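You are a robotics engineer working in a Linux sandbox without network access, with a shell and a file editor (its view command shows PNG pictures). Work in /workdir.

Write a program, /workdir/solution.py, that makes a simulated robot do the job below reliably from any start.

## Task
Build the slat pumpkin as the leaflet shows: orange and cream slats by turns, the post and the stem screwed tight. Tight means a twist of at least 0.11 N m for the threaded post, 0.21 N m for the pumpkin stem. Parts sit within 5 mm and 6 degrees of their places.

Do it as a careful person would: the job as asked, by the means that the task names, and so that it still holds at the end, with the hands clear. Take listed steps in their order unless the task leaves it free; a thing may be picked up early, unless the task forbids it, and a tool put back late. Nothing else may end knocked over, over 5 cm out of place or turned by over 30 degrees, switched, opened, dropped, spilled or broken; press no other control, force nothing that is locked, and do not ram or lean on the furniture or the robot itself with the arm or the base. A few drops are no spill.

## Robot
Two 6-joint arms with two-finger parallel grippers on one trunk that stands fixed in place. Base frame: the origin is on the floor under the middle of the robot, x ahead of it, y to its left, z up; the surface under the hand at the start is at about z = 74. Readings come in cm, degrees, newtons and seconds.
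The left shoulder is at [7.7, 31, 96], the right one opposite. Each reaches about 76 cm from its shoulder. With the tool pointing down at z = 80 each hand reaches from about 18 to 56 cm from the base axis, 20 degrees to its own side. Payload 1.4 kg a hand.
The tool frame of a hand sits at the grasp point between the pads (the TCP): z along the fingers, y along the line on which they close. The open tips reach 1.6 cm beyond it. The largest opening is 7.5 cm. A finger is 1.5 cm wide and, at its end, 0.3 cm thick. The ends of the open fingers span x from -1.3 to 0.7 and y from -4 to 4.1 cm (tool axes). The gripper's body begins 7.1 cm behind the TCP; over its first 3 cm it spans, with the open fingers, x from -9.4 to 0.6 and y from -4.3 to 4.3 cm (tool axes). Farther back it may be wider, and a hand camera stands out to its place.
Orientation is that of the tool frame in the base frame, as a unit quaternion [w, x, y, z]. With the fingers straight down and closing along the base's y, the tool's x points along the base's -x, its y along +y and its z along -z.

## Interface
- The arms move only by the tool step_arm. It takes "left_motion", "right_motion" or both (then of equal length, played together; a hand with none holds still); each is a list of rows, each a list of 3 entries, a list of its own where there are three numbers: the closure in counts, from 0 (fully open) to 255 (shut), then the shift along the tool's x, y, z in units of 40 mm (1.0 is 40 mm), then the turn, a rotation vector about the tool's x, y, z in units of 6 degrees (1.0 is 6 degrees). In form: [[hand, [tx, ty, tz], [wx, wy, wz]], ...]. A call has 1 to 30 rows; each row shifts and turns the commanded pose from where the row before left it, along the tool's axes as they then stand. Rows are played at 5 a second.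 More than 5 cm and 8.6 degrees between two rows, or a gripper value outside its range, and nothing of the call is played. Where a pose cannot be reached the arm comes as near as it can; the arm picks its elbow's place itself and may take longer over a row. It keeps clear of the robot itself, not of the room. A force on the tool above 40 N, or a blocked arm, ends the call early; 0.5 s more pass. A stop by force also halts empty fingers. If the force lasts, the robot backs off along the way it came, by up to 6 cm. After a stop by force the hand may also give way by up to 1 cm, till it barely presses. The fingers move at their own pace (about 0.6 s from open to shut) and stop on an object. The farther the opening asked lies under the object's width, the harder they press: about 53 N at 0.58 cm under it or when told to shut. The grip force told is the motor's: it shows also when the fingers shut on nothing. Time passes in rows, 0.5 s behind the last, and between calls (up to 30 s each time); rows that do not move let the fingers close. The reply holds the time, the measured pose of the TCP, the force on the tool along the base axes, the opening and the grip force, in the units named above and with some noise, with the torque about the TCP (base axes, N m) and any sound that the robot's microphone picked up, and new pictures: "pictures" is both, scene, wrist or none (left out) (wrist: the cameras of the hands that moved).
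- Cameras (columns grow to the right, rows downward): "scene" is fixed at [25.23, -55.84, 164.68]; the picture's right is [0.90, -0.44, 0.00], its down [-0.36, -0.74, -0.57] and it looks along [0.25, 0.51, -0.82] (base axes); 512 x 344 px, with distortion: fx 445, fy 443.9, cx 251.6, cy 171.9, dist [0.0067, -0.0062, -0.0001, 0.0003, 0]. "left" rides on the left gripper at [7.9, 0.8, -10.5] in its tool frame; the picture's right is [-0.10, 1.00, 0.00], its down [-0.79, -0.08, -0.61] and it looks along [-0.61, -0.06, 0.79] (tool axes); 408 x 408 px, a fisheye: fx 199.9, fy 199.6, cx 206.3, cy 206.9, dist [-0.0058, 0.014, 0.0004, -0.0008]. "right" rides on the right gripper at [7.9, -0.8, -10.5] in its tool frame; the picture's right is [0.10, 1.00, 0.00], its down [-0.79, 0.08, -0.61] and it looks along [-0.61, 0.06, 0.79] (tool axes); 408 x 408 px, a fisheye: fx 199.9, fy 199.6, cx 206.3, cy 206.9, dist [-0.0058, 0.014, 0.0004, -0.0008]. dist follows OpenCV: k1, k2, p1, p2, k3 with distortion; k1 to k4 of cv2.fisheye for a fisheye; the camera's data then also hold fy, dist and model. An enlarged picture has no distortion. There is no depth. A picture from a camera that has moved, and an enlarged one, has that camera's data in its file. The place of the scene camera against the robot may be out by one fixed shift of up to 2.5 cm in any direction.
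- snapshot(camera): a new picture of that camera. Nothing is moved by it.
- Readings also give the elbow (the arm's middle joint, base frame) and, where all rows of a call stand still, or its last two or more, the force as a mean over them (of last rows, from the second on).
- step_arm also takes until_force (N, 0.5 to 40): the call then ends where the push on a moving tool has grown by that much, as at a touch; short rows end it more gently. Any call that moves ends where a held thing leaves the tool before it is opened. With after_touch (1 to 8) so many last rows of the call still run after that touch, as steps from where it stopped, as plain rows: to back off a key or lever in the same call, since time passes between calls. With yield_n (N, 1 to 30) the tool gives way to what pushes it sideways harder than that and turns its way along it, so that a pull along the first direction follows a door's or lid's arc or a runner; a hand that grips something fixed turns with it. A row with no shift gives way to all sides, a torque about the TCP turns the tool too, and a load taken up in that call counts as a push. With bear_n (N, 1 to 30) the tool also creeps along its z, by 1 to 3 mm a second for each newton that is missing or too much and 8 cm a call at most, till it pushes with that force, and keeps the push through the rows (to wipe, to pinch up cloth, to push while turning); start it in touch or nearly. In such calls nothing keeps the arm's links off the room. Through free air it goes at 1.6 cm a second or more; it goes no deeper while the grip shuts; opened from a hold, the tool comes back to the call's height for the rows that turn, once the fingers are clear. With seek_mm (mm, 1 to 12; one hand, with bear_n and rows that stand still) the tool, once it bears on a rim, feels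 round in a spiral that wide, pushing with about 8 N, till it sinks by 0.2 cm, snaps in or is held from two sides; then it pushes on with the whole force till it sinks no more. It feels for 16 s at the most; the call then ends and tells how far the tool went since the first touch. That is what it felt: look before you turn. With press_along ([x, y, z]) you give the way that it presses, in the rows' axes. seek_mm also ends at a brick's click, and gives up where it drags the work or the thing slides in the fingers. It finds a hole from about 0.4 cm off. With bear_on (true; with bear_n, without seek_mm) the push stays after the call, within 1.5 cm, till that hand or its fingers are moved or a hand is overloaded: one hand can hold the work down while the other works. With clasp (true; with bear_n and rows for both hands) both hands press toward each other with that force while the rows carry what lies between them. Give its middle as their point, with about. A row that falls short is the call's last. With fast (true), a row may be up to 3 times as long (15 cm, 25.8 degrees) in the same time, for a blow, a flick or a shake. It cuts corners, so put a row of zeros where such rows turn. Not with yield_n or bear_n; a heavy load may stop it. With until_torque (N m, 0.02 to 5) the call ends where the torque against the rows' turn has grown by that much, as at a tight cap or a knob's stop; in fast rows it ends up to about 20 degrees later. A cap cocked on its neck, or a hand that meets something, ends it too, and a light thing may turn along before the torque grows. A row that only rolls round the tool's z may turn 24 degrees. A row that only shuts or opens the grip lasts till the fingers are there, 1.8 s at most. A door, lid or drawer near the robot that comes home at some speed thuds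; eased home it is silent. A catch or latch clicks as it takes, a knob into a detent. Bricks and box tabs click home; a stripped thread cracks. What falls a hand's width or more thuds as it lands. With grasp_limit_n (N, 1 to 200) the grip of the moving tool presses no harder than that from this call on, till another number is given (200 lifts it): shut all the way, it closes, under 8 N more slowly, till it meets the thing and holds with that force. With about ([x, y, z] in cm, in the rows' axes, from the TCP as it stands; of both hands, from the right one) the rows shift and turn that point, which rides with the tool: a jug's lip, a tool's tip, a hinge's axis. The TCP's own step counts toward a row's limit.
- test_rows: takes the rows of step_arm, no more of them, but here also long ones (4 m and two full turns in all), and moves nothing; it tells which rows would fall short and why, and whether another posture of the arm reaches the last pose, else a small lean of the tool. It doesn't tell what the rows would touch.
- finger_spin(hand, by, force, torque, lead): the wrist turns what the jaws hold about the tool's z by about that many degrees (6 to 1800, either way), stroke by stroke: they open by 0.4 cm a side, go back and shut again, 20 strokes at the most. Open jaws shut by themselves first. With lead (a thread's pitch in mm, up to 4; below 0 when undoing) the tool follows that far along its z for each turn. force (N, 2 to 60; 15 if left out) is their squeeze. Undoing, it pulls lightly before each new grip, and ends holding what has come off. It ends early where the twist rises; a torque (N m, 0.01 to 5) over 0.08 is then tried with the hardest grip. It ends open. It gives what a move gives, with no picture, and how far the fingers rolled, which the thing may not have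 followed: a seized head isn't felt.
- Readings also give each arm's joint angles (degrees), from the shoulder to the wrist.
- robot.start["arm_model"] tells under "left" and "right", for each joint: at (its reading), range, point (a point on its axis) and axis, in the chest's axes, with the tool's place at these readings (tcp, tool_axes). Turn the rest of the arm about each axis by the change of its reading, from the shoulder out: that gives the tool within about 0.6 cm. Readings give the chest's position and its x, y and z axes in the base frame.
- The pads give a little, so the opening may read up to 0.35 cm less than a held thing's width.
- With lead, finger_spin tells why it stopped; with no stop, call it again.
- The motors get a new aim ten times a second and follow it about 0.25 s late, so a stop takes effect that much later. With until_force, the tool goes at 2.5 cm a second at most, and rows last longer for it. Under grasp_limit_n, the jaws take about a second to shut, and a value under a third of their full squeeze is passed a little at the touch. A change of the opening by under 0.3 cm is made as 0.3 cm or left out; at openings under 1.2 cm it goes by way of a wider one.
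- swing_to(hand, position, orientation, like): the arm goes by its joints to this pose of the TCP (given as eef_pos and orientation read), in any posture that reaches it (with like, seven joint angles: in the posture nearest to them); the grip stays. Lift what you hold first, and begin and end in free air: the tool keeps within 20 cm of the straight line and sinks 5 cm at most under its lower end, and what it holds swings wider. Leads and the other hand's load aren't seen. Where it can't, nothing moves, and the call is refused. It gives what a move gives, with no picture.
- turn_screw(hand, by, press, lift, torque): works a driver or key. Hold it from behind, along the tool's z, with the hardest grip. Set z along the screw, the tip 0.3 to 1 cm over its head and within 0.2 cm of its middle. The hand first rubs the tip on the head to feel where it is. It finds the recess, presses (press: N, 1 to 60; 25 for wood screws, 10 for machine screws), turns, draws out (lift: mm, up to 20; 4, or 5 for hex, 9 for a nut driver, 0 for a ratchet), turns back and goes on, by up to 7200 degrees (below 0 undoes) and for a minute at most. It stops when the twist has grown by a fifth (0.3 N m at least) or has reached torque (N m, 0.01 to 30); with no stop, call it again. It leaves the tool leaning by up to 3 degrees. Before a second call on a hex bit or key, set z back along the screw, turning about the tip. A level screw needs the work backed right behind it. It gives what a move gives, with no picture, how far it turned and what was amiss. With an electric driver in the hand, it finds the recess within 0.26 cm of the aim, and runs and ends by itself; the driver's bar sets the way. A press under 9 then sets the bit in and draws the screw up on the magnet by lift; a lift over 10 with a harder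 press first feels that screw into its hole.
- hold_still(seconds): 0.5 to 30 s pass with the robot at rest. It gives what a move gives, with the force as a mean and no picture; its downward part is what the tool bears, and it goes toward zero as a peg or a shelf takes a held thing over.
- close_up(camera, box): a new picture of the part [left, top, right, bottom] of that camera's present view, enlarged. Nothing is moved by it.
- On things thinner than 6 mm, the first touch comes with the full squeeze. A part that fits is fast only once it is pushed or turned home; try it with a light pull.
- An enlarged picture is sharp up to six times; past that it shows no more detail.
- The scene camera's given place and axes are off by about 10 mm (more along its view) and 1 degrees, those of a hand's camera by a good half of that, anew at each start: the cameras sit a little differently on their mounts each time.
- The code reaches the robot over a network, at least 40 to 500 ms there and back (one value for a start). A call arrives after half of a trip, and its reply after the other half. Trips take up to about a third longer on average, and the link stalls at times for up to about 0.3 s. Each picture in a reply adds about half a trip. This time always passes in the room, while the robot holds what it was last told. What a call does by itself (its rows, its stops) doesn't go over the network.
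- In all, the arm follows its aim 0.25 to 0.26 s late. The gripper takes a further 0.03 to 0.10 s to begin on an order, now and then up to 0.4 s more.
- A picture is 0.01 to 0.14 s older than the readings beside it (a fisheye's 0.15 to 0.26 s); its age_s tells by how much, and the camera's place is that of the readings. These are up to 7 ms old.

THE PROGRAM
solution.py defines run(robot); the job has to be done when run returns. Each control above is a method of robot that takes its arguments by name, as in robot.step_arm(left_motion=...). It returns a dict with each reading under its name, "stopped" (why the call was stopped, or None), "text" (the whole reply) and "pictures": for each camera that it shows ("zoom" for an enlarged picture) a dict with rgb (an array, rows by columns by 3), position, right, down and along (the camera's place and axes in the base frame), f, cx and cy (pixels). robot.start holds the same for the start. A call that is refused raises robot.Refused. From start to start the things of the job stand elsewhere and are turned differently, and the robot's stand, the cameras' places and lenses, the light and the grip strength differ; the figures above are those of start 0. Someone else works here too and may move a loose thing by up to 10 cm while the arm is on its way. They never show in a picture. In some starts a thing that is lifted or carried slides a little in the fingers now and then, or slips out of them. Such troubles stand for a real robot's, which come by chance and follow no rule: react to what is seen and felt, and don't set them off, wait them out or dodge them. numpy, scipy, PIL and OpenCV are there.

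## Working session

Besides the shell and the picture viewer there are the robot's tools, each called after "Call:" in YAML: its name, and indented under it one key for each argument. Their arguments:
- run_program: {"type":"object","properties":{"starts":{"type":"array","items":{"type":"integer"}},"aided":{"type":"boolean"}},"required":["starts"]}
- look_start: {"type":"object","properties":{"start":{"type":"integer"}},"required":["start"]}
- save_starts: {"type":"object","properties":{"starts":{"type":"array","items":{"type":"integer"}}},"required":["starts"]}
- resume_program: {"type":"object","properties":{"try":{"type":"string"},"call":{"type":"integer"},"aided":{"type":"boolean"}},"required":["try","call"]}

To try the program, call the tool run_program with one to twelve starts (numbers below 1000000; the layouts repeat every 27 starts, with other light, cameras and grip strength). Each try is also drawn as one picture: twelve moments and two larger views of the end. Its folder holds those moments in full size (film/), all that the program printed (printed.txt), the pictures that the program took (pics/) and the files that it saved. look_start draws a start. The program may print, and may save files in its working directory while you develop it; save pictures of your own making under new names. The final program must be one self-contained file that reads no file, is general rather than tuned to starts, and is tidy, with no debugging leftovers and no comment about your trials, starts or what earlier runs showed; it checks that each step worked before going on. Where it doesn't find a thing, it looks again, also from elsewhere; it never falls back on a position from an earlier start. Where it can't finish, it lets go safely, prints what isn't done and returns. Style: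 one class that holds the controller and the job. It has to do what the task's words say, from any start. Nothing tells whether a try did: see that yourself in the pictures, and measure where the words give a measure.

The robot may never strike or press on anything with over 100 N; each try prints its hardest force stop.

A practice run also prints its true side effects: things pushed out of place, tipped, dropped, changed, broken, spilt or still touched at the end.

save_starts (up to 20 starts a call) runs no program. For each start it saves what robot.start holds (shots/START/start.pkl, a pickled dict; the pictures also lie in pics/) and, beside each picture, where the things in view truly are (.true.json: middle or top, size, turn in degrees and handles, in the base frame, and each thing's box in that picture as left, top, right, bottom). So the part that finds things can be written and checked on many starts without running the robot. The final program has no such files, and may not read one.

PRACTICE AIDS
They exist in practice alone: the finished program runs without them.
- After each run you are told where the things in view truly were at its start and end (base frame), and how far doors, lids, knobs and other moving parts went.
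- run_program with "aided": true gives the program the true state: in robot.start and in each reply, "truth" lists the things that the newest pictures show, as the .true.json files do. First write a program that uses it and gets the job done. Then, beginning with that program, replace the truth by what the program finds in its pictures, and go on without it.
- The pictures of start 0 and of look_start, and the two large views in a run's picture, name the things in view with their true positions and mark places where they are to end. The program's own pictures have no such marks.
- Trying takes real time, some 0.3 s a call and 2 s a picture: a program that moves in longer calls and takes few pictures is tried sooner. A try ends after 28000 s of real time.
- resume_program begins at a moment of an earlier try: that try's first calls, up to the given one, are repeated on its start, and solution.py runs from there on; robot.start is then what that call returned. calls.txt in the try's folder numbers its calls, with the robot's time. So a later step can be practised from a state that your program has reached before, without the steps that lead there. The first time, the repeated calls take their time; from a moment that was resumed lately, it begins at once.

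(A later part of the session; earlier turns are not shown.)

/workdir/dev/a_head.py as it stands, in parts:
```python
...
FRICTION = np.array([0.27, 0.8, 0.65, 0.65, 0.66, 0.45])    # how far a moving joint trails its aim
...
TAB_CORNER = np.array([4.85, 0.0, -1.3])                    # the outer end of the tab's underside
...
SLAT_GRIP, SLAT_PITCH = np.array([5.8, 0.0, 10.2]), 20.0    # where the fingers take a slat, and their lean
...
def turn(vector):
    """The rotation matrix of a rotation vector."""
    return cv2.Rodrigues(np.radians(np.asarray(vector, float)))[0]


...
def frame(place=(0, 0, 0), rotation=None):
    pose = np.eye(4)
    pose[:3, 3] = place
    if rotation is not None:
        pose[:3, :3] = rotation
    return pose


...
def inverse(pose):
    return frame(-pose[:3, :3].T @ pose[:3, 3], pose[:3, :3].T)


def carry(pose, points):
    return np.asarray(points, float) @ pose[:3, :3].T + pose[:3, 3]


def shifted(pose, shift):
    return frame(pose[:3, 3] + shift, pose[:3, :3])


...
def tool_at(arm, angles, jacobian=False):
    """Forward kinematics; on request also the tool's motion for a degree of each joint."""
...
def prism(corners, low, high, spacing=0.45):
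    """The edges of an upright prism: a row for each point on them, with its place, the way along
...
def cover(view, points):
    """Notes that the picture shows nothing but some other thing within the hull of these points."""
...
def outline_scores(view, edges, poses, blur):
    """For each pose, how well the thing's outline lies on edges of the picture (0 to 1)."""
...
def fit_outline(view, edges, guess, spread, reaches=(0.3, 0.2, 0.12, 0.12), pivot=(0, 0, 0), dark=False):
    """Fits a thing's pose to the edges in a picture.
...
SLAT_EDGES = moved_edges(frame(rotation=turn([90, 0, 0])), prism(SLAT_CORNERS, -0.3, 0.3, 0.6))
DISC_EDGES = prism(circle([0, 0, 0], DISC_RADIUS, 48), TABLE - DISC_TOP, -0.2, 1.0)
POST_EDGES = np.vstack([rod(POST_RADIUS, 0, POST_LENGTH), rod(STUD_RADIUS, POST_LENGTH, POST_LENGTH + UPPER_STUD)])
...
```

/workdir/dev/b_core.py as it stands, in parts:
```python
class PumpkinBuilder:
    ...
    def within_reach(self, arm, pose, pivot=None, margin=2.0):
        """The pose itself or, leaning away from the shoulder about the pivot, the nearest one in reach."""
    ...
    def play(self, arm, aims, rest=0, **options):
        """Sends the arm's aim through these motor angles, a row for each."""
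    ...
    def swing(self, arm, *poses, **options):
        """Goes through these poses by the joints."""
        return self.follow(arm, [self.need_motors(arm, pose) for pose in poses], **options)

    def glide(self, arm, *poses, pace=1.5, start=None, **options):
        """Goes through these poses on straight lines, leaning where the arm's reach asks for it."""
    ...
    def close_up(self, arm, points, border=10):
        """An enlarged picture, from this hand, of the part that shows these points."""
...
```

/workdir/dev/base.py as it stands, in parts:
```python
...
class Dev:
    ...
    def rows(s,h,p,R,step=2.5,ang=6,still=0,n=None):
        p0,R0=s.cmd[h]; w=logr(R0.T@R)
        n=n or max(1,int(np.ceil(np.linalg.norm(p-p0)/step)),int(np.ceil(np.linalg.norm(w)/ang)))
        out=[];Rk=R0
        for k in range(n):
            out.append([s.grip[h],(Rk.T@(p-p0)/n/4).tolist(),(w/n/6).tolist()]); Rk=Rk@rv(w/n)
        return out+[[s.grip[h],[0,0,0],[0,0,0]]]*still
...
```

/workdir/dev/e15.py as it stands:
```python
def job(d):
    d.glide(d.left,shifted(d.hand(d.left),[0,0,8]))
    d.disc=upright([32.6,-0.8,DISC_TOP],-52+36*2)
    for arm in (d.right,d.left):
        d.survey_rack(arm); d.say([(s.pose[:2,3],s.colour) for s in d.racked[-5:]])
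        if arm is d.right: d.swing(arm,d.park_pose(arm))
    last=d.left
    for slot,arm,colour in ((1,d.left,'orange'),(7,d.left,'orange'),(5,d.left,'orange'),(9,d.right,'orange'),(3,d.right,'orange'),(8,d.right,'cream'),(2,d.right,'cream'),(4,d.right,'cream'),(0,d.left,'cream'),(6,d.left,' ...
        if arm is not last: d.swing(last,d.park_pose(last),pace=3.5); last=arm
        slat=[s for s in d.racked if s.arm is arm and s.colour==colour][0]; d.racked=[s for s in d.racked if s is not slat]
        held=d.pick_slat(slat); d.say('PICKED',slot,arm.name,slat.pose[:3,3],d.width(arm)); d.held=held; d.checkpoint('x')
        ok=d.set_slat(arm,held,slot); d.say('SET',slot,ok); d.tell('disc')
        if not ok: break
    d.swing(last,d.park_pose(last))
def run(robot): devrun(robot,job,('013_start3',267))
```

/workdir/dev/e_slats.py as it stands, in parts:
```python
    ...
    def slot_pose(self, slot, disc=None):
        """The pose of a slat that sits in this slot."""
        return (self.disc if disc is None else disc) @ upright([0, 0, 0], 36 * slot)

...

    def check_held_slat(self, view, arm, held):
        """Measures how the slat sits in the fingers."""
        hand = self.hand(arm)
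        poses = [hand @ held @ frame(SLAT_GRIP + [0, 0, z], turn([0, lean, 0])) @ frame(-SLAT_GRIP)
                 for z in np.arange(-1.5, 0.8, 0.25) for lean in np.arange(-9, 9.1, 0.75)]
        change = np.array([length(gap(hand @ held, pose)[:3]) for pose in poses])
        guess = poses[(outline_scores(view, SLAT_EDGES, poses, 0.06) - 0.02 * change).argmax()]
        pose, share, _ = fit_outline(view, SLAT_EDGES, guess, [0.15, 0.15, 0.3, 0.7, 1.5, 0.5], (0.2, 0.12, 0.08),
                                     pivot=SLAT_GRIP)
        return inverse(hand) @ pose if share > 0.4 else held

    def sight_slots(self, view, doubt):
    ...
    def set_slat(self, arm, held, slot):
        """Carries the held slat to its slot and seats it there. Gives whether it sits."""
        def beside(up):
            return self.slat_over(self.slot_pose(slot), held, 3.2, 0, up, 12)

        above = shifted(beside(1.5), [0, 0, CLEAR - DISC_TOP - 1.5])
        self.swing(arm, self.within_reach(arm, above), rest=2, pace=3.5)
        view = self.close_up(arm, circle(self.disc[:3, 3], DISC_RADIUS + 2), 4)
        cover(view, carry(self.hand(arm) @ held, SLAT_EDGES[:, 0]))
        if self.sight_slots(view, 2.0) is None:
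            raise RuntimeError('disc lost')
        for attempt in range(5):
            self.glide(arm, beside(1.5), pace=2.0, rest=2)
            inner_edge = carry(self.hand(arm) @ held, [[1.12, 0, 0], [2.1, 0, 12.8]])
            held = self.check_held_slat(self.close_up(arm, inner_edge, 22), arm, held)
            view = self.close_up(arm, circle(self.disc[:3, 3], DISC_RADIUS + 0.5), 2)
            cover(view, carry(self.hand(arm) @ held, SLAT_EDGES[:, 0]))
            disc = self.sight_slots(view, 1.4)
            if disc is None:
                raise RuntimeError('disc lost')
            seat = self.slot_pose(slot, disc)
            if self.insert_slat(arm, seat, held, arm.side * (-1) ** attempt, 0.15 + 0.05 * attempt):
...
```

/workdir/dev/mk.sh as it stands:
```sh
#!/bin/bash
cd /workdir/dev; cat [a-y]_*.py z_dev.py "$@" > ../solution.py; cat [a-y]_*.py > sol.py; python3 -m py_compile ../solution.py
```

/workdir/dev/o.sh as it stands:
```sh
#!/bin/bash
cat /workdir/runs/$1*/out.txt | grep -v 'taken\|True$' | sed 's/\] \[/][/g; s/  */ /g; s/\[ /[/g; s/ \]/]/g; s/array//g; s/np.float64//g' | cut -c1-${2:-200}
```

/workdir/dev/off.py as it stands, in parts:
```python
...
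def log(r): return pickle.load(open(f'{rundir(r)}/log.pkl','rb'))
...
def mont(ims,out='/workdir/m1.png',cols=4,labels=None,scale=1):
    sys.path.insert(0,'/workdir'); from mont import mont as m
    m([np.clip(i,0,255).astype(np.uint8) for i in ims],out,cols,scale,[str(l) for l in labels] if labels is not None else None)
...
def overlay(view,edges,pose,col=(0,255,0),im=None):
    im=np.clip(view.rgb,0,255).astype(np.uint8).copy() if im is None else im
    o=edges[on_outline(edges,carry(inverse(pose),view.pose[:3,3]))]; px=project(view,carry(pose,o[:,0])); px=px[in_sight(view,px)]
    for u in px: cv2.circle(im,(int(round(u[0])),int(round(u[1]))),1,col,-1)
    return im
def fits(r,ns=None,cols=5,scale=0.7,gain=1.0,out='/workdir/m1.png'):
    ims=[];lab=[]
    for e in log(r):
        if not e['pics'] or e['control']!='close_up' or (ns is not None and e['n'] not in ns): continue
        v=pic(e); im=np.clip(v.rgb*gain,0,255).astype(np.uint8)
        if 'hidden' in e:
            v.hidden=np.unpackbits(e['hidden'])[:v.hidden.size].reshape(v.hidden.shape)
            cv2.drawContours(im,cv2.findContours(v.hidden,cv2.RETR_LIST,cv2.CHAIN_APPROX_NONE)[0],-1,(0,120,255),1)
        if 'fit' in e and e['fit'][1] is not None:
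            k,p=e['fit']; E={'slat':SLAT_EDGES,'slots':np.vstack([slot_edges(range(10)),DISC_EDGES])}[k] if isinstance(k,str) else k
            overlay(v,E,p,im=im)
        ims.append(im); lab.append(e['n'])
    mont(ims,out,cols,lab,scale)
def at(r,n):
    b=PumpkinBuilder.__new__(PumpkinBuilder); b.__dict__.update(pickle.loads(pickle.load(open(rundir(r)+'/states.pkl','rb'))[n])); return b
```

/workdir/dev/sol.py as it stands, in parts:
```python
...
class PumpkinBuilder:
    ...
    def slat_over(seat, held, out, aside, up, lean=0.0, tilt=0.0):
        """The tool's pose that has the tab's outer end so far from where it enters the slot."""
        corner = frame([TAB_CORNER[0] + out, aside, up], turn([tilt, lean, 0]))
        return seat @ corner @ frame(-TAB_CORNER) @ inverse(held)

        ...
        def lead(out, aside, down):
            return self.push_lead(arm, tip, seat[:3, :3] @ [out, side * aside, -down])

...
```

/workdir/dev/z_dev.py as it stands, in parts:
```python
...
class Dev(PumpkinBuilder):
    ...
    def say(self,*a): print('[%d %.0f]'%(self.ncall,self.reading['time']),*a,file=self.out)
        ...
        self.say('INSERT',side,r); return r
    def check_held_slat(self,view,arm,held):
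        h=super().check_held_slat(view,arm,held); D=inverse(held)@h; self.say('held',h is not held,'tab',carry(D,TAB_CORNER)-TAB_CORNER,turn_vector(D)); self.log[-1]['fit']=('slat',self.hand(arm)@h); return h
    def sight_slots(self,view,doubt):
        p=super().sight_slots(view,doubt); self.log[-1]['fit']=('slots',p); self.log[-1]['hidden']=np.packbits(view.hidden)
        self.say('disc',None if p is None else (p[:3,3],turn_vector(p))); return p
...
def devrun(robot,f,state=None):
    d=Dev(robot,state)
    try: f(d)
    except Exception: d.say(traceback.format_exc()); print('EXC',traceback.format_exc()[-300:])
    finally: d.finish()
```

View /workdir/m1.png

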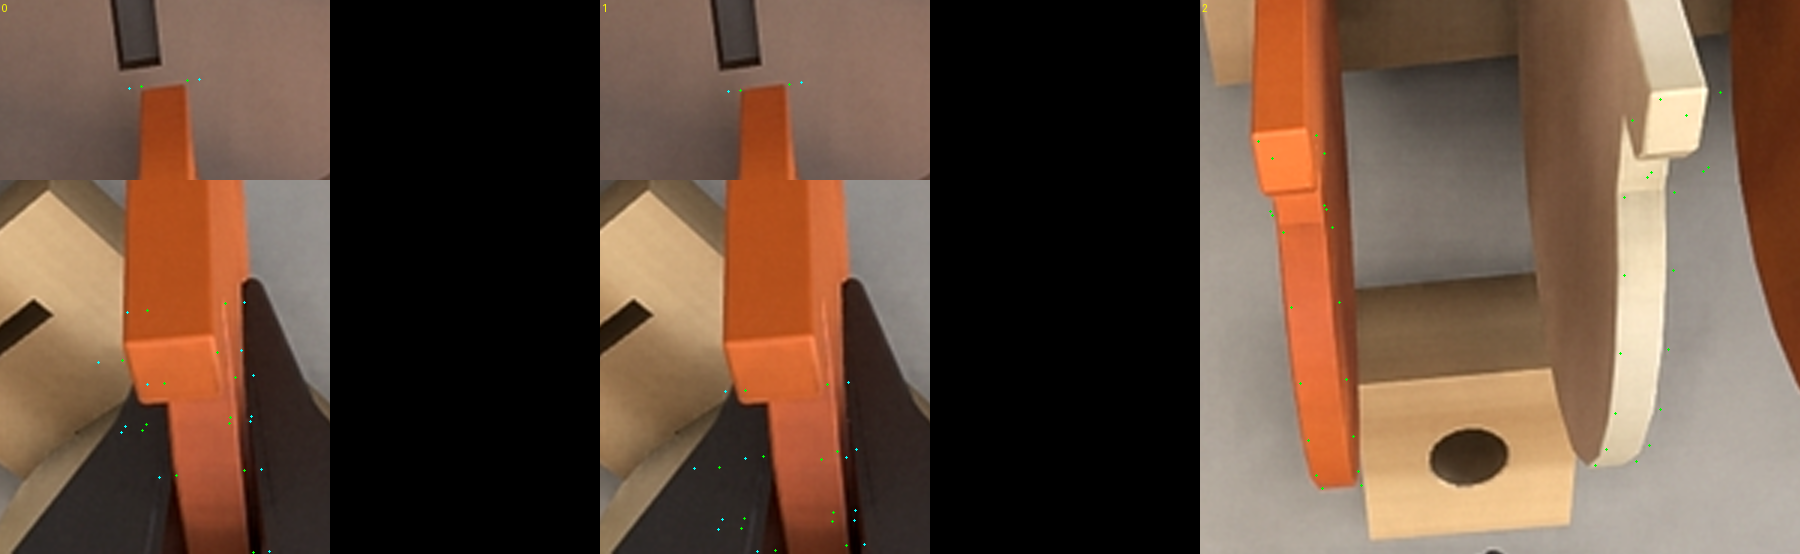

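```bash
cd /workdir/dev; python3 - <<'EOF'
s=open('e_slats.py').read()
i=s.index("    def check_held_slat"); j=s.index("    def sight_slots")
s=s[:i]+'''    def check_held_slat(self, view, arm, held):
        """Measures, by the foot of its inner edge, how the slat has turned in the fingers."""
        hand = self.hand(arm)
        leans = np.arange(-10, 10.1, 0.4)
        poses = [hand @ held @ frame(SLAT_GRIP, turn([0, lean, 0])) @ frame(-SLAT_GRIP) for lean in leans]
        guess = poses[(outline_scores(view, SLAT_FOOT_EDGES, poses, 0.06) - 0.005 * np.abs(leans)).argmax()]
        pose, share, _ = fit_outline(view, SLAT_FOOT_EDGES, guess, [0.1, 0.15, 0.02, 0.6, 0.8, 0.2],
                                     (0.2, 0.12, 0.08), pivot=SLAT_GRIP)
        return inverse(hand) @ pose if share > 0.4 else held

'''+s[j:]
i=s.index("            inner_edge = carry("); j=s.index("            cover(view, carry(self.hand(arm) @ held, SLAT_EDGES[:, 0]))\n            disc")
s=s[:i]+'''            view = self.close_up(arm, carry(self.slot_pose(slot), [[x, y, 0] for x in (0, 9) for y in (-5, 5)]), 2)
            held = self.check_held_slat(view, arm, held)
'''+s[j:]
open('e_slats.py','w').write(s)
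s=open('a_head.py').read()
s=s.replace("DISC_EDGES = prism","""SLAT_FOOT_EDGES = prism([(1.12, -0.3), (1.3, -0.3), (1.3, 0.3), (1.12, 0.3)], 0, 12.8, 0.08)
SLAT_FOOT_EDGES = SLAT_FOOT_EDGES[(SLAT_FOOT_EDGES[:, 0, 2] < 0.9) & (SLAT_FOOT_EDGES[:, 0, 0] < 1.31)]
DISC_EDGES = prism""")
open('a_head.py','w').write(s)
s=open('z_dev.py').read()
s=s.replace("self.log[-1]['fit']=('slat',self.hand(arm)@h)","self.log[-1]['fit2']=(SLAT_FOOT_EDGES,self.hand(arm)@h)")
open('z_dev.py','w').write(s)
s=open('off.py').read()
s=s.replace("        ims.append(im); lab.append(e['n'])\n    mont(ims,out,cols,lab,scale)","        if 'fit2' in e: v.hidden[:]=0; overlay(v,*e['fit2'],col=(0,255,255),im=im)\n        ims.append(im); lab.append(e['n'])\n    mont(ims,out,cols,lab,scale)")
open('off.py','w').write(s)
EOF
sed -i "s/('013_start3',267)/('020_start3',282)/" e15.py; python3 - <<'EOF'
s=open('/workdir/dev/e15.py').read()
i=s.index("    d.glide(d.left"); j=s.index("    last=d.left")
s=s[:i]+s[j:]
s=s.replace("        slat=[s for","        if slot==1: ok=d.set_slat(arm,d.held,slot); d.say('SET',slot,ok); continue\n        slat=[s for")
open('/workdir/dev/e16.py','w').write(s)
EOF
./mk.sh e16.py
```

```text
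(no output)
```

Call:
resume_program:
  try: "020_start3"
  call: 282
  aided: true

```text
start 3: the program ran to its end; ended at 1261 s after 433 calls; force stops 0; side effects: none; picture: runs/021_start3/film.png
truly, at the start (base frame, cm): slotted disc middle [49.1, -3.8, 75.8], turned -23.0 degrees; orange pumpkin slat middle [50.5, 28.7, 81.7], turned 0.0 degrees; cream pumpkin slat middle [50.5, 24.6, 81.7], turned 0.0 degrees; orange pumpkin slat middle [50.5, -26.4, 81.7], turned 0.0 degrees; cream pumpkin slat middle [50.5, 16.4, 81.7], turned 0.0 degrees; orange pumpkin slat middle [50.5, 20.5, 81.7], turned 0.0 degrees; cream pumpkin slat middle [50.5, -22.3, 81.7], turned 0.0 degrees; orange pumpkin slat middle [50.5, 12.3, 81.7], turned 0.0 degrees; cream pumpkin slat middle [50.5, -38.7, 81.7], turned 0.0 degrees; orange pumpkin slat middle [50.5, -34.6, 81.7], turned 0.0 degrees; cream pumpkin slat middle [50.5, -30.5, 81.7], turned 0.0 degrees; leaf cap middle [63.0, -24.6, 75.1], turned -63.0 degrees; threaded post middle [62.5, 15.0, 82.2], turned -90.0 degrees; pumpkin stem middle [65.1, -13.3, 76.4], turned -94.0 degrees; bow tie joiner middle [45.5, 41.9, 75.6], turned -90.0 degrees; bow tie joiner middle [45.5, 48.3, 75.6], turned -90.0 degrees
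truly, at the end (base frame, cm): slotted disc middle [33.2, -1.9, 75.8], turned -49.0 degrees; orange pumpkin slat middle [28.4, -4.0, 82.1], turned -156.0 degrees; cream pumpkin slat middle [30.6, -6.4, 82.1], turned -121.0 degrees; orange pumpkin slat middle [29.8, 2.0, 82.1], turned 132.0 degrees; cream pumpkin slat middle [38.0, 0.1, 82.1], turned 23.0 degrees; orange pumpkin slat middle [33.7, -7.1, 82.1], turned -84.0 degrees; cream pumpkin slat middle [28.1, -0.8, 82.1], turned 168.0 degrees; orange pumpkin slat middle [35.9, 2.5, 82.1], turned 59.0 degrees; cream pumpkin slat middle [36.7, -5.9, 82.1], turned -48.0 degrees; orange pumpkin slat middle [38.3, -3.1, 82.1], turned -12.0 degrees; cream pumpkin slat middle [32.7, 3.3, 82.1], turned 95.0 degrees; leaf cap middle [63.0, -24.6, 75.1], turned -63.0 degrees; threaded post middle [33.2, -1.9, 84.1], turned -115.0 degrees; pumpkin stem middle [65.1, -13.3, 76.4], turned -94.0 degrees; bow tie joiner middle [45.5, 41.9, 75.6], turned -90.0 degrees; bow tie joiner middle [45.5, 48.3, 75.6], turned -90.0 degrees
```

```bash
cd /workdir; dev/o.sh 021 | grep -v '^\S* \S* \. \|CHECK' | cut -c1-110 | head -90
```

```text
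[284 520] disc (([32.69, -0.77, 76.25]), ([0.26, -0. , 19.56]))
[286 524] held True tab [0.05 -0.04 -0.01][-0.11 -0.32 0.]
[286 524] disc (([32.67, -0.91, 76.22]), ([0.23, -0.04, 19.52]))
[314 572] PICKED 7 left [45.26 20.78 76.03] 0.5
[316 576] disc (([32.53, -0.69, 76.7]), ([-0.12, 0.01, 20.29]))
[318 580] held True tab [-0.04 -0.01 0.][-0.08 0.14 -0.]
[318 580] disc (([32.36, -0.68, 76.58]), ([-0.29, -0.03, 20.05]))
[338 611] T slotted disc [32.2, -0.4, 75.8] -52.0 0 [74.0, 77.6] {}
[345 626] PICKED 5 left [45.17 29.1 76.02] 0.5
[347 633] disc (([32.27, -0.59, 76.45]), ([-0.16, 0.24, 20.09]))
[349 637] held True tab [0. 0.01 -0.][-0. -0.03 -0.01]
[349 637] disc (([32.19, -0.68, 76.48]), ([-0.33, 0.23, 20.04]))
[363 661] INSERT 1 False
[367 666] held True tab [-0.09 -0.03 0.01][-0.01 0.4 0.]
[367 666] disc (([32.44, -1.63, 76.51]), ([-0.22, 0.22, 26.15]))
[383 693] INSERT -1 False
[387 698] held True tab [-0.13 -0.01 0.01][-0.02 0.56 -0.]
[387 698] disc (([32.45, -1.62, 76.54]), ([-0.32, 0.17, 26.14]))
[401 721] INSERT 1 False
[405 726] held True tab [-0.42 0. 0.04][-0.01 2.08 0.]
[405 726] disc (([32.78, -2.39, 76.52]), ([-0.25, 0.18, 29.53]))
[421 753] INSERT -1 False
[425 758] held True tab [-0.07 -0.01 0.][-0.06 0.23 0.]
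[425 758] disc (([32.8 , -2.38, 76.54]), ([-0.35, 0.17, 29.61]))
[444 787] T slotted disc [32.6, -2.2, 75.8] -42.0 0 [74.0, 77.6] {}
[454 810] PICKED 9 right [45.3 -35.28 76.11] 0.5
[456 813] disc (([33.09, -2.33, 76.51]), ([-0.15, -0.02, 29.59]))
[458 817] held True tab [-0.09 0.03 0.][0.04 0.14 -0.]
[458 817] disc (([32.81, -2.27, 76.34]), ([-0.1 , -0.03, 29.79]))
[478 848] T slotted disc [32.7, -2.7, 75.8] -44.0 0 [74.0, 77.6] {}
[487 864] PICKED 3 right [45.34 -26.91 76.05] 0.5
[489 870] disc (([32.64, -2.5 , 76.38]), ([0.33, 0.22, 28.2]))
[491 874] held True tab [-0.04 0.03 0.][0.1 0.11 0.]
[491 874] disc (([32.59, -2.51, 76.53]), ([0.22, -0.03, 28.19]))
[512 906] T slotted disc [33.0, -2.0, 75.8] -47.0 0 [74.0, 77.6] {}
[521 926] PICKED 8 right [45.36 -39.47 76.03] 0.5
[523 930] disc (([33.27, -2.42, 76.22]), ([-0.29, -0.08, 24.63]))
[525 933] held True tab [-0.01 0.03 0.][-0.02 0.03 -0.01]
[525 933] disc (([33.15, -2.28, 76.22]), ([-0.15, 0.08, 24.77]))
[541 960] INSERT -1 False
[545 966] held True tab [-0.05 -0.01 0.][-0.01 0.16 0.]
[545 966] disc (([32.87, -2.52, 76.24]), ([-0.15, 0.09, 24.31]))
[566 998] T slotted disc [33.0, -2.2, 75.8] -47.0 0 [74.0, 77.6] {}
[575 1015] PICKED 2 right [45.39 -31.03 75.94] 0.5
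[577 1020] disc (([33.1 , -2. , 76.46]), ([0.07, 0.07, 25.]))
[579 1024] held True tab [-0.02 0.01 -0.][-0.03 0.03 0.]
[579 1024] disc (([32.9 , -1.97, 76.48]), ([0.17, 0.08, 25.12]))
[599 1055] T slotted disc [33.2, -2.0, 75.8] -48.0 0 [74.0, 77.6] {}
[608 1072] PICKED 4 right [45.35 -22.8 75.96] 0.5
[611 1080] disc (([33.21, -1.79, 76.46]), ([0.13, 0.14, 23.63]))
[613 1084] held True tab [0.03 0.01 -0.][0.02 -0.09 0.]
[613 1084] disc (([33.16, -1.71, 76.46]), ([0.12, 0.05, 23.77]))
[633 1115] T slotted disc [33.2, -1.9, 75.8] -49.0 0 [74.0, 77.6] {}
[642 1137] PICKED 0 left [45.38 16.76 76.03] 0.5
[644 1139] disc (([33.41, -1.75, 76.36]), ([0.07, 0. , 23.45]))
[646 1143] held True tab [-0.34 -0.02 0.03][-0.02 1.63 0.]
[646 1143] disc (([33.31, -1.82, 76.2]), ([-0.02, 0.12, 22.98]))
[662 1169] INSERT 1 False
[666 1175] held True tab [-0.22 0. 0.02][0.01 1.1 -0.]
[666 1175] disc (([33.25, -1.8 , 76.27]), ([-0.02, 0.07, 23.11]))
[685 1205] T slotted disc [33.2, -1.9, 75.8] -49.0 0 [74.0, 77.6] {}
[692 1218] PICKED 6 left [45.04 24.95 75.96] 0.5
[694 1224] disc (([33.37, -2.08, 76.5]), ([0. , -0.01, 23.57]))
[696 1227] held True tab [0.27 -0. -0.02][0.01 -1.42 0.]
[696 1227] disc (([33.31, -2.14, 76.57]), ([-0.05, 0.06, 23.14]))
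[714 1255] T slotted disc [33.2, -1.9, 75.8] -49.0 0 [74.0, 77.6] {}
```

View /workdir/runs/021_start3/film.png

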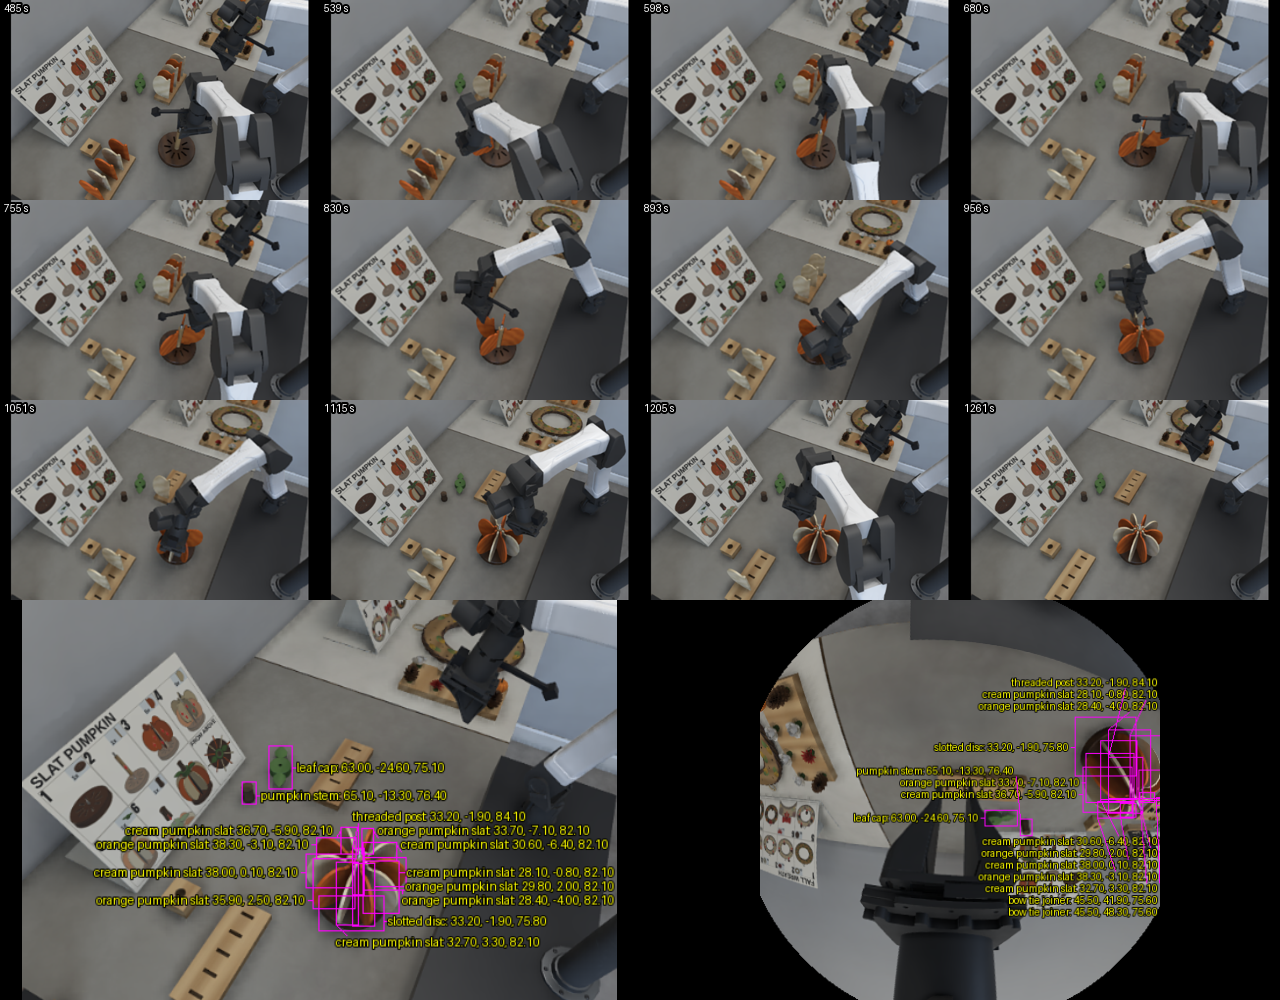

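```bash
cd /workdir; dev/o.sh 021 | awk '{n=substr($1,2)+0} (n>349&&n<=383)||(n>425&&n<=440)||(n>525&&n<=541)||(n>646&&n<=662)' | grep -v 'held\|disc' | cut -d' ' -f1,4- | cut -c1-110
```

```text
[350 [-0.02 -0.27 0.18][-4.9 12.6 -0.4] F [-0.8 -0.3 -2.3]
[351 [-0.29 -0.41 0.17][-5.1 12.3 -0.4] F [0.3 -0.4 1.9]
[352 [-0.34 -0.37 0.36][-5.1 12.1 0.1] F [0.8 -0.5 3.5]
[353 [-0.34 -0.5 0.53][-5.4 12.1 0.2] F [1.3 -0.4 4.8]
[354 [-0.29 -0.25 0.11][-5. 12.3 0.5] F [-0.1 0.2 -4.1]
[355 [-0.29 -0.25 0.07][-5. 12.6 0.3] F [-0.1 0.2 -5.9]
[356 [-0.3 -0.08 0.07][-4.7 12.6 0.3] F [0.2 1.3 -5.9]
[357 [-0.3 0.03 0.08][-4.5 12.7 0.2] F [0.4 1.7 -5.9]
[358 [-0.32 0.16 0.07][-4.2 12.7 0.3] F [0.6 2.1 -5.6]
[359 [-0.23 0.58 0.04][-3.5 12.6 0.2] F [0.8 2.4 -5.]
[360 [0.19 1.46 -0.17][-2.1 11.8 0.3] F [1.5 -0.2 -4.7]
[361 [0.14 1.39 -0.19][2.1 11.3 -0.6] F [1.1 -0.1 -2.8]
[362 [0.21 1.24 -0.09][1.9 0.2 -0.5] F [1.1 0.1 -6.5]
[363 [0.15 1.24 -0.1][1.9 0.3 -0.5] F [0.5 0.2 -8.2]
[363 1 False
[368 [-0.05 -0.1 -0.19][4.2 12.3 -0.2] F [0.1 0. -1.2]
[369 [-0.05 -0.1 -0.09][4.1 12. 0.] F [0.5 -0.5 2.4]
[370 [-0.08 -0.03 0.1][4.2 12.1 -0.] F [0.6 -0.6 3.3]
[371 [-0.17 0.27 0.62][5. 12. -0.1] F [0.6 -0.6 3.2]
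[372 [-0.36 0.39 0.1][5.2 12.6 -0.1] F [-0.5 0.7 -3.8]
[373 [-0.31 0.39 0.07][5.3 12.8 0.2] F [-0.6 0.8 -5.8]
[374 [-0.24 0.28 0.04][5.1 12.6 0.3] F [-0.3 -0.3 -5.7]
[375 [-0.26 0.06 0.][4.8 12.7 0.2] F [-0.2 -0.7 -5.8]
[376 [-0.21 -0.04 -0.01][4.6 12.7 0.3] F [-0.1 -1.2 -6.1]
[377 [-0.18 -0.12 -0.02][4.5 12.7 0.4] F [0. -1.6 -6.]
[378 [-0.14 -0.21 -0.03][4.3 12.6 0.3] F [0.1 -2.1 -5.6]
[379 [-0.11 -0.35 -0.04][4.1 12.6 0.6] F [0.2 -2.5 -5.2]
[380 [-0.16 -0.03 -0.04][4.6 12.7 0.6] F [0.9 0.4 -6.7]
[381 [-0.18 -0.01 0.05][-0.5 11.8 -0.4] F [1.3 -0.3 -4.8]
[382 [0.01 0.26 -0.08][0.2 0.9 0.7] F [1.5 1.5 -10.1]
[383 [-0.01 0.25 -0.12][0.3 0.6 0.5] F [0.8 1.5 -11.5]
[383 -1 False
[426 [-0.01 -0.33 0.03][-5.2 12.4 -0.5] F [-0. -0.2 -2.]
[427 [-0.08 -0.47 0.04][-5.4 12.1 -0.2] F [0.3 -0.2 2.1]
[428 [-0.12 -0.36 0.32][-5.3 12.1 -0.2] F [0.4 -0.3 2.5]
[429 [-0.16 -0.36 0.36][-5.3 11.7 0.2] F [0.5 -0.4 4.]
[430 [-0.3 -0.12 -0.01][-4.8 12.4 0.3] F [-0.5 0.2 -3.9]
[431 [-0.29 -0.17 -0.06][-4.8 12.8 0.2] F [-0.5 0.1 -5.7]
[432 [-0.29 -0.02 -0.06][-4.5 12.8 0.2] F [-0.1 1.2 -5.7]
[433 [-0.3 0.05 -0.06][-4.4 12.8 0.2] F [0.1 1.7 -5.6]
[434 [-0.26 0.29 -0.51][-4.2 12.7 -0.] F [0.4 1.9 -3.9]
[435 [-0.1 0.24 -0.54][-4.3 12.6 -0.1] F [1.3 0.4 -4.5]
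[436 [0.14 0.07 -0.72][0.2 10.7 -0.4] F [1.3 0.4 -0.8]
[437 [0.35 -0. -1.38][0.2 -0.3 -0.2] F [1.1 0.3 -4.4]
[438 [0.24 -0.01 -1.4][0.2 -0.2 -0.2] F [0.5 0.3 -5.9]
[526 [-0.2 -0.37 -0.09][3.7 12.3 -0.5] F [-0.5 0.5 -0.8]
[527 [-0.19 -0.38 -0.08][3.6 12.2 -0.5] F [0. -0.2 3.2]
[528 [-0.24 0.31 0.16][4.9 12.1 0.] F [0.4 -1. 5.3]
[529 [-0.26 0.56 0.69][5.6 12. 0.1] F [0.5 -1.7 5.9]
[530 [-0.19 0.04 -0.69][4.9 11.8 0.1] F [0.5 -0.6 0.9]
[531 [-0.22 0.02 -0.81][4.8 11.9 0.1] F [0.5 -0.8 -0.1]
[532 [-0.27 -0.2 -0.85][4.5 11.9 0.] F [0.9 -1.8 -0.]
[533 [-0.29 -0.28 -0.88][4.3 12. 0.] F [1.1 -2.4 0.1]
[534 [-0.3 -0.36 -0.9][4.2 12. 0.] F [1.3 -2.8 0.]
[535 [-0.29 -0.42 -0.91][4.1 12. 0.1] F [1.4 -3.3 0.3]
[536 [-0.3 -0.46 -0.92][4.1 12. 0.1] F [1.6 -3.9 0.9]
[537 [-0.31 -0.83 -0.91][3.4 12. -0.] F [1.7 -4. 1.]
[538 [-0.06 -0.52 -0.94][3.9 11.6 -0.1] F [2.1 -1.1 -0.8]
[539 [-0.07 -0.53 -0.99][-0.1 10.9 -0.5] F [1.1 -0.7 -2.9]
[540 [0.04 -0.3 -1.48][0.2 -0.1 0.1] F [1.5 1.3 -8.6]
[541 [-0.1 -0.28 -1.5][0.3 -0. 0.3] F [0.9 1.3 -10.]
[541 -1 False
[647 [0.32 -0.39 0.43][-4.9 11.5 0.2] F [-0.8 -1. -2.5]
[648 [0.22 -0.34 0.37][-5. 11.5 0.2] F [-1.1 -0.1 -0.3]
[649 [-0.36 -0.26 0.56][-4.7 12.2 -0.] F [-0.6 0.3 2.4]
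[650 [-0.47 -0.65 0.52][-5.4 12.2 -0.4] F [-0.1 0.4 2.4]
[651 [-0.27 -0.55 0.36][-5.2 12.1 -0.7] F [0.4 -0.9 -4.]
[652 [-0.28 -0.53 0.3][-5.2 12. -0.7] F [0.4 -0.8 -5.1]
[653 [-0.26 -0.46 0.27][-5.1 12. -0.8] F [0.7 0.4 -5.2]
[654 [-0.24 -0.42 0.26][-5.1 12.1 -0.7] F [0.9 0.9 -5.3]
[655 [-0.19 -0.32 0.26][-5.1 11.9 -0.7] F [0.9 1.4 -5.2]
[656 [-0.21 -0.23 0.25][-5. 12. -0.7] F [1.1 1.9 -5.]
[657 [-0.21 -0.13 0.24][-4.9 12. -0.7] F [1.2 2.4 -4.6]
[658 [-0.19 0.05 0.25][-4.7 12. -0.9] F [1.3 2.7 -4.3]
[659 [0. -0.19 0.2][-5. 11.7 -0.8] F [1.8 -0.2 -5.9]
[660 [0.07 -0.26 0.31][0.4 10.9 -0.1] F [1. 0.1 -4.5]
[661 [0.22 -0.38 0.19][-0.2 -0.3 -0.6] F [1.7 -1.7 -7.3]
[662 [0.15 -0.4 0.14][-0.2 -0.4 -0.8] F [1. -1.6 -8.5]
[662 1 False
```

```bash
cd /workdir/dev; cat > t22.py <<'EOF'
from off import *
def grav(arm,q):
    # horizontal levers of forearm middle, and hand, about joints 2,3,4,5
    pose,J=tool_at(arm,q,True); lever=pose[:3,:3]@[-3.9,0,-12.]
    hand=-(np.degrees(J[2])+np.cross(J[3:].T,lever)[:,2])
    return hand
def data(run,arms):
    L=log(run); out=[]
    for e,nx,pv in zip(L[1:],L[2:],L):
        if e['control']!='step_arm' or e['reply']['stopped']: continue
        name='left' if 'left_motion' in e['kw'] else 'right'; rows=e['kw'][name+'_motion']
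        a=e['arms'][name]; aim=nx['arms'][name]['aim']
        if nx['control']=='step_arm' and False: continue
        rest=sum(1 for r in rows[::-1][:3] if not any(r[1]) and not any(r[2]))
        if len(rows)-rest<3 or rest==0 or rest==3 or len(rows)==30: continue
        if carry(a['hand'],[0,0,0])[2]<89.5 and 'grasp' not in str(e['kw'].keys()) and e['reply'][name+'_width']<1: continue
        q=a['motors']; dq=q-pv['arms'][name]['motors']
        out.append(np.r_[name=='right',aim-q,a['way'],dq,grav(arms[name],q),q,e['n']])
    return np.array(out)
if __name__=='__main__':
  b=at('021',300); arms=dict(left=b.left,right=b.right)
  for run in (['020','021'],['008_start1'],['008_start2'],['008_start3'],['008_start4']):
    D=np.vstack([data(r,arms) for r in run])
    for side in (0,1):
        E=D[D[:,0]==side]; print(run,side,len(E))
        for j in range(6):
            k=np.abs(E[:,13+j])>2; F=E[k]
            if k.sum()<7: continue
            w=F[:,7+j]; g=F[:,19+j]/30
            A=np.c_[w,np.ones(len(F))] if j in(0,5) else np.c_[w,np.ones(len(F)),g-g.mean()]
            c=np.linalg.lstsq(A,F[:,1+j],rcond=None)[0]; r=A@c-F[:,1+j]
            print('   j',j,k.sum(),c,'gmean %.2f'%g.mean(),'res %.2f mad %.2f'%(r.std(),1.48*np.median(np.abs(r))))
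EOF
python3 t22.py
```

```text
['020', '021'] 0 17
   j 0 12 [ 0.26 -0.32] gmean 0.00 res 0.12 mad 0.11
   j 1 15 [ 0.9   0.12 -1.11] gmean 1.33 res 0.43 mad 0.30
   j 2 16 [ 0.98 -0.98 -0.75] gmean 0.95 res 0.58 mad 0.71
   j 3 16 [0.89 0.88 1.01] gmean 0.13 res 0.30 mad 0.39
   j 4 11 [ 0.62 -0.19  3.43] gmean -0.00 res 0.15 mad 0.17
   j 5 12 [ 0.42 -0.1 ] gmean -0.00 res 0.17 mad 0.13
['020', '021'] 1 17
   j 0 12 [ 0.2  -0.09] gmean 0.00 res 0.18 mad 0.22
   j 1 14 [ 0.6   0.19 -0.58] gmean 1.24 res 0.40 mad 0.22
   j 2 17 [ 0.48 -1.59  2.67] gmean 0.94 res 0.73 mad 0.54
   j 3 17 [ 1.19  1.23 13.71] gmean 0.14 res 0.49 mad 0.46
   j 4 12 [  0.42  -0.27 -16.12] gmean 0.00 res 0.35 mad 0.30
   j 5 12 [ 0.53 -0.25] gmean -0.00 res 0.14 mad 0.14
['008_start1'] 0 20
   j 0 17 [0.19 0.01] gmean 0.00 res 0.09 mad 0.08
   j 1 16 [ 0.85 -0.2  -0.41] gmean 1.52 res 0.51 mad 0.45
   j 2 20 [0.33 0.01 3.11] gmean 1.01 res 0.66 mad 0.53
   j 3 19 [0.67 0.15 0.62] gmean 0.18 res 0.50 mad 0.58
   j 4 20 [ 0.41 -0.   -1.31] gmean -0.01 res 0.13 mad 0.12
   j 5 18 [ 0.26 -0.09] gmean -0.00 res 0.11 mad 0.17
['008_start1'] 1 18
   j 0 17 [ 0.21 -0.01] gmean 0.00 res 0.12 mad 0.13
   j 1 17 [ 0.71  0.05 -0.61] gmean 1.38 res 0.35 mad 0.33
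   j 2 18 [ 0.6  -0.09  0.71] gmean 1.00 res 0.33 mad 0.39
   j 3 18 [ 0.46 -0.21 -0.55] gmean 0.19 res 0.31 mad 0.40
   j 4 15 [ 0.52 -0.13 -0.77] gmean -0.03 res 0.14 mad 0.11
   j 5 18 [ 0.3  -0.05] gmean -0.00 res 0.20 mad 0.25
['008_start2'] 0 19
   j 0 13 [ 0.24 -0.1 ] gmean 0.00 res 0.11 mad 0.10
   j 1 19 [0.57 0.31 0.35] gmean 1.38 res 0.42 mad 0.40
   j 2 17 [ 0.56 -0.49  3.31] gmean 0.92 res 0.53 mad 0.35
   j 3 19 [ 0.41  0.14 -0.8 ] gmean 0.09 res 0.35 mad 0.24
   j 4 18 [ 0.45 -0.11 -1.25] gmean -0.01 res 0.12 mad 0.11
   j 5 19 [ 0.34 -0.04] gmean 0.00 res 0.14 mad 0.14
['008_start2'] 1 25
   j 0 21 [ 0.25 -0.04] gmean 0.00 res 0.11 mad 0.12
   j 1 23 [ 0.8  -0.02 -0.51] gmean 1.41 res 0.34 mad 0.43
   j 2 25 [ 0.48 -0.17  1.07] gmean 0.99 res 0.32 mad 0.27
   j 3 25 [0.49 0.07 0.34] gmean 0.19 res 0.27 mad 0.24
   j 4 22 [ 0.45 -0.08 -2.15] gmean -0.03 res 0.13 mad 0.14
   j 5 25 [ 0.42 -0.03] gmean -0.00 res 0.14 mad 0.17
['008_start3'] 0 19
   j 0 16 [0.25 0.01] gmean 0.00 res 0.16 mad 0.10
   j 1 18 [ 0.69 -0.25 -0.25] gmean 1.44 res 0.39 mad 0.26
   j 2 18 [0.75 0.12 0.6 ] gmean 0.98 res 0.42 mad 0.52
   j 3 18 [ 0.9   0.06 -0.81] gmean 0.16 res 0.30 mad 0.38
   j 4 18 [ 0.43  0.04 -2.44] gmean -0.01 res 0.16 mad 0.11
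   j 5 19 [0.34 0.03] gmean -0.00 res 0.13 mad 0.13
['008_start3'] 1 22
   j 0 22 [0.23 0.01] gmean 0.00 res 0.13 mad 0.12
   j 1 21 [ 0.85  0.   -0.61] gmean 1.32 res 0.33 mad 0.35
   j 2 21 [ 0.36  0.04 -0.24] gmean 0.94 res 0.45 mad 0.46
   j 3 22 [ 0.54 -0.05  0.64] gmean 0.13 res 0.37 mad 0.37
   j 4 20 [ 0.47 -0.03 -0.72] gmean -0.02 res 0.14 mad 0.14
   j 5 22 [ 0.45 -0.06] gmean 0.00 res 0.15 mad 0.11
['008_start4'] 0 19
   j 0 13 [ 0.11 -0.06] gmean 0.00 res 0.20 mad 0.08
   j 1 16 [ 0.93  0.08 -0.31] gmean 1.40 res 0.59 mad 0.38
   j 2 17 [ 0.03 -0.06 -2.56] gmean 0.93 res 0.68 mad 0.48
   j 3 19 [ 0.33 -0.06 -0.36] gmean 0.10 res 0.39 mad 0.41
   j 4 18 [0.38 0.05 1.07] gmean -0.02 res 0.11 mad 0.10
   j 5 19 [ 0.43 -0.02] gmean -0.00 res 0.23 mad 0.20
['008_start4'] 1 18
   j 0 17 [ 0.18 -0.06] gmean 0.00 res 0.13 mad 0.11
   j 1 16 [ 0.82  0.03 -0.17] gmean 1.25 res 0.26 mad 0.37
   j 2 18 [ 0.5  -0.13 -1.97] gmean 0.91 res 0.46 mad 0.25
   j 3 18 [0.77 0.22 2.18] gmean 0.10 res 0.30 mad 0.26
   j 4 16 [ 0.39 -0.08 -0.83] gmean -0.03 res 0.15 mad 0.14
   j 5 18 [ 0.47 -0.02] gmean -0.00 res 0.16 mad 0.20
```

```bash
cd /workdir/dev; cat > e17.py <<'EOF'
def job(d):
    arm=d.left; held=d.held; tip=carry(held,TAB_CORNER)
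    for slot in (1,7,5):
        seat=shifted(d.slot_pose(slot),[0,0,3.0])
        at=lambda out,up: d.slat_over(seat,held,out,-0.3,up,12,-7)
        err=lambda out,up: carry(inverse(seat)@d.hand(arm),tip)-[4.85+out,-0.3,up]
        d.swing(arm,d.within_reach(arm,shifted(at(3.2,1.5),[0,0,13])),pace=3.5)
        for variant,(p1,p2) in enumerate(((1.0,1.0),(0.25,0.25),(0.6,0.35))):
            for k in range(4):
                j=np.array([0.3,0.2])*np.random.randn(2)
                d.glide(arm,at(3.2+j[0],2.5+j[1]),pace=2); e0=err(3.2+j[0],2.5+j[1])
                if variant==2: d.glide(arm,at(0.6,2.6),pace=1.2); e0=err(0.6,2.6); d.glide(arm,at(0.2,1.0),pace=p1)
                else: d.glide(arm,at(0.6,2.6),pace=1.2,rest=0); e0=err(0.6,2.6); d.glide(arm,at(0.2,1.0),pace=p1)
                e1=err(0.2,1.0); w1=arm.way.copy(); lead=arm.aim-arm.motors-arm.way*FRICTION
                d.glide(arm,at(0,-0.2),pace=p2,lead=lead); e2=err(0,-0.2); w2=arm.way.copy()
                d.play(arm,[],rest=3)
                d.say(slot,variant,e0,e1,e2,err(0,-0.2)-e2,'lead',lead.round(1),''.join('+' if a==b else 'x' for a,b in zip(w1,w2)))
        d.glide(arm,at(3.2,2.5),at(3.2,14),pace=3)
def run(robot): devrun(robot,job,('020_start3',282))
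EOF
./mk.sh e17.py
```

```text
(no output)
```

Call:
resume_program:
  try: "020_start3"
  call: 282
  aided: true

```text
start 3: the program ran to its end; ended at 836 s after 186 calls; force stops 0; side effects: pk slat6 is still touched; picture: runs/022_start3/film.png
truly, at the start (base frame, cm): slotted disc middle [49.1, -3.8, 75.8], turned -23.0 degrees; orange pumpkin slat middle [50.5, 28.7, 81.7], turned 0.0 degrees; cream pumpkin slat middle [50.5, 24.6, 81.7], turned 0.0 degrees; orange pumpkin slat middle [50.5, -26.4, 81.7], turned 0.0 degrees; cream pumpkin slat middle [50.5, 16.4, 81.7], turned 0.0 degrees; orange pumpkin slat middle [50.5, 20.5, 81.7], turned 0.0 degrees; cream pumpkin slat middle [50.5, -22.3, 81.7], turned 0.0 degrees; orange pumpkin slat middle [50.5, 12.3, 81.7], turned 0.0 degrees; cream pumpkin slat middle [50.5, -38.7, 81.7], turned 0.0 degrees; orange pumpkin slat middle [50.5, -34.6, 81.7], turned 0.0 degrees; cream pumpkin slat middle [50.5, -30.5, 81.7], turned 0.0 degrees; leaf cap middle [63.0, -24.6, 75.1], turned -63.0 degrees; threaded post middle [62.5, 15.0, 82.2], turned -90.0 degrees; pumpkin stem middle [65.1, -13.3, 76.4], turned -94.0 degrees; bow tie joiner middle [45.5, 41.9, 75.6], turned -90.0 degrees; bow tie joiner middle [45.5, 48.3, 75.6], turned -90.0 degrees
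truly, at the end (base frame, cm): slotted disc middle [32.6, -1.0, 75.8], turned -52.0 degrees; orange pumpkin slat middle [50.5, 28.7, 81.7], turned 0.0 degrees; cream pumpkin slat middle [50.5, 24.6, 81.7], turned 0.0 degrees; orange pumpkin slat middle [50.5, -26.4, 81.7], turned 0.0 degrees; cream pumpkin slat middle [50.5, 16.4, 81.7], turned 0.0 degrees; orange pumpkin slat middle [50.5, 20.5, 81.7], turned 0.0 degrees; cream pumpkin slat middle [50.5, -22.3, 81.7], turned 0.0 degrees; orange pumpkin slat middle [23.8, -5.6, 99.4], turned -158.0 degrees; cream pumpkin slat middle [50.5, -38.7, 81.7], turned 0.0 degrees; orange pumpkin slat middle [50.5, -34.6, 81.7], turned 0.0 degrees; cream pumpkin slat middle [50.5, -30.5, 81.7], turned 0.0 degrees; leaf cap middle [63.0, -24.6, 75.1], turned -63.0 degrees; threaded post middle [32.6, -1.0, 84.1], turned -118.0 degrees; pumpkin stem middle [65.1, -13.3, 76.4], turned -94.0 degrees; cone pick middle [22.5, -71.5, 78.1], turned -90.0 degrees; rose pick middle [30.8, -71.4, 77.0], turned -90.0 degrees
```

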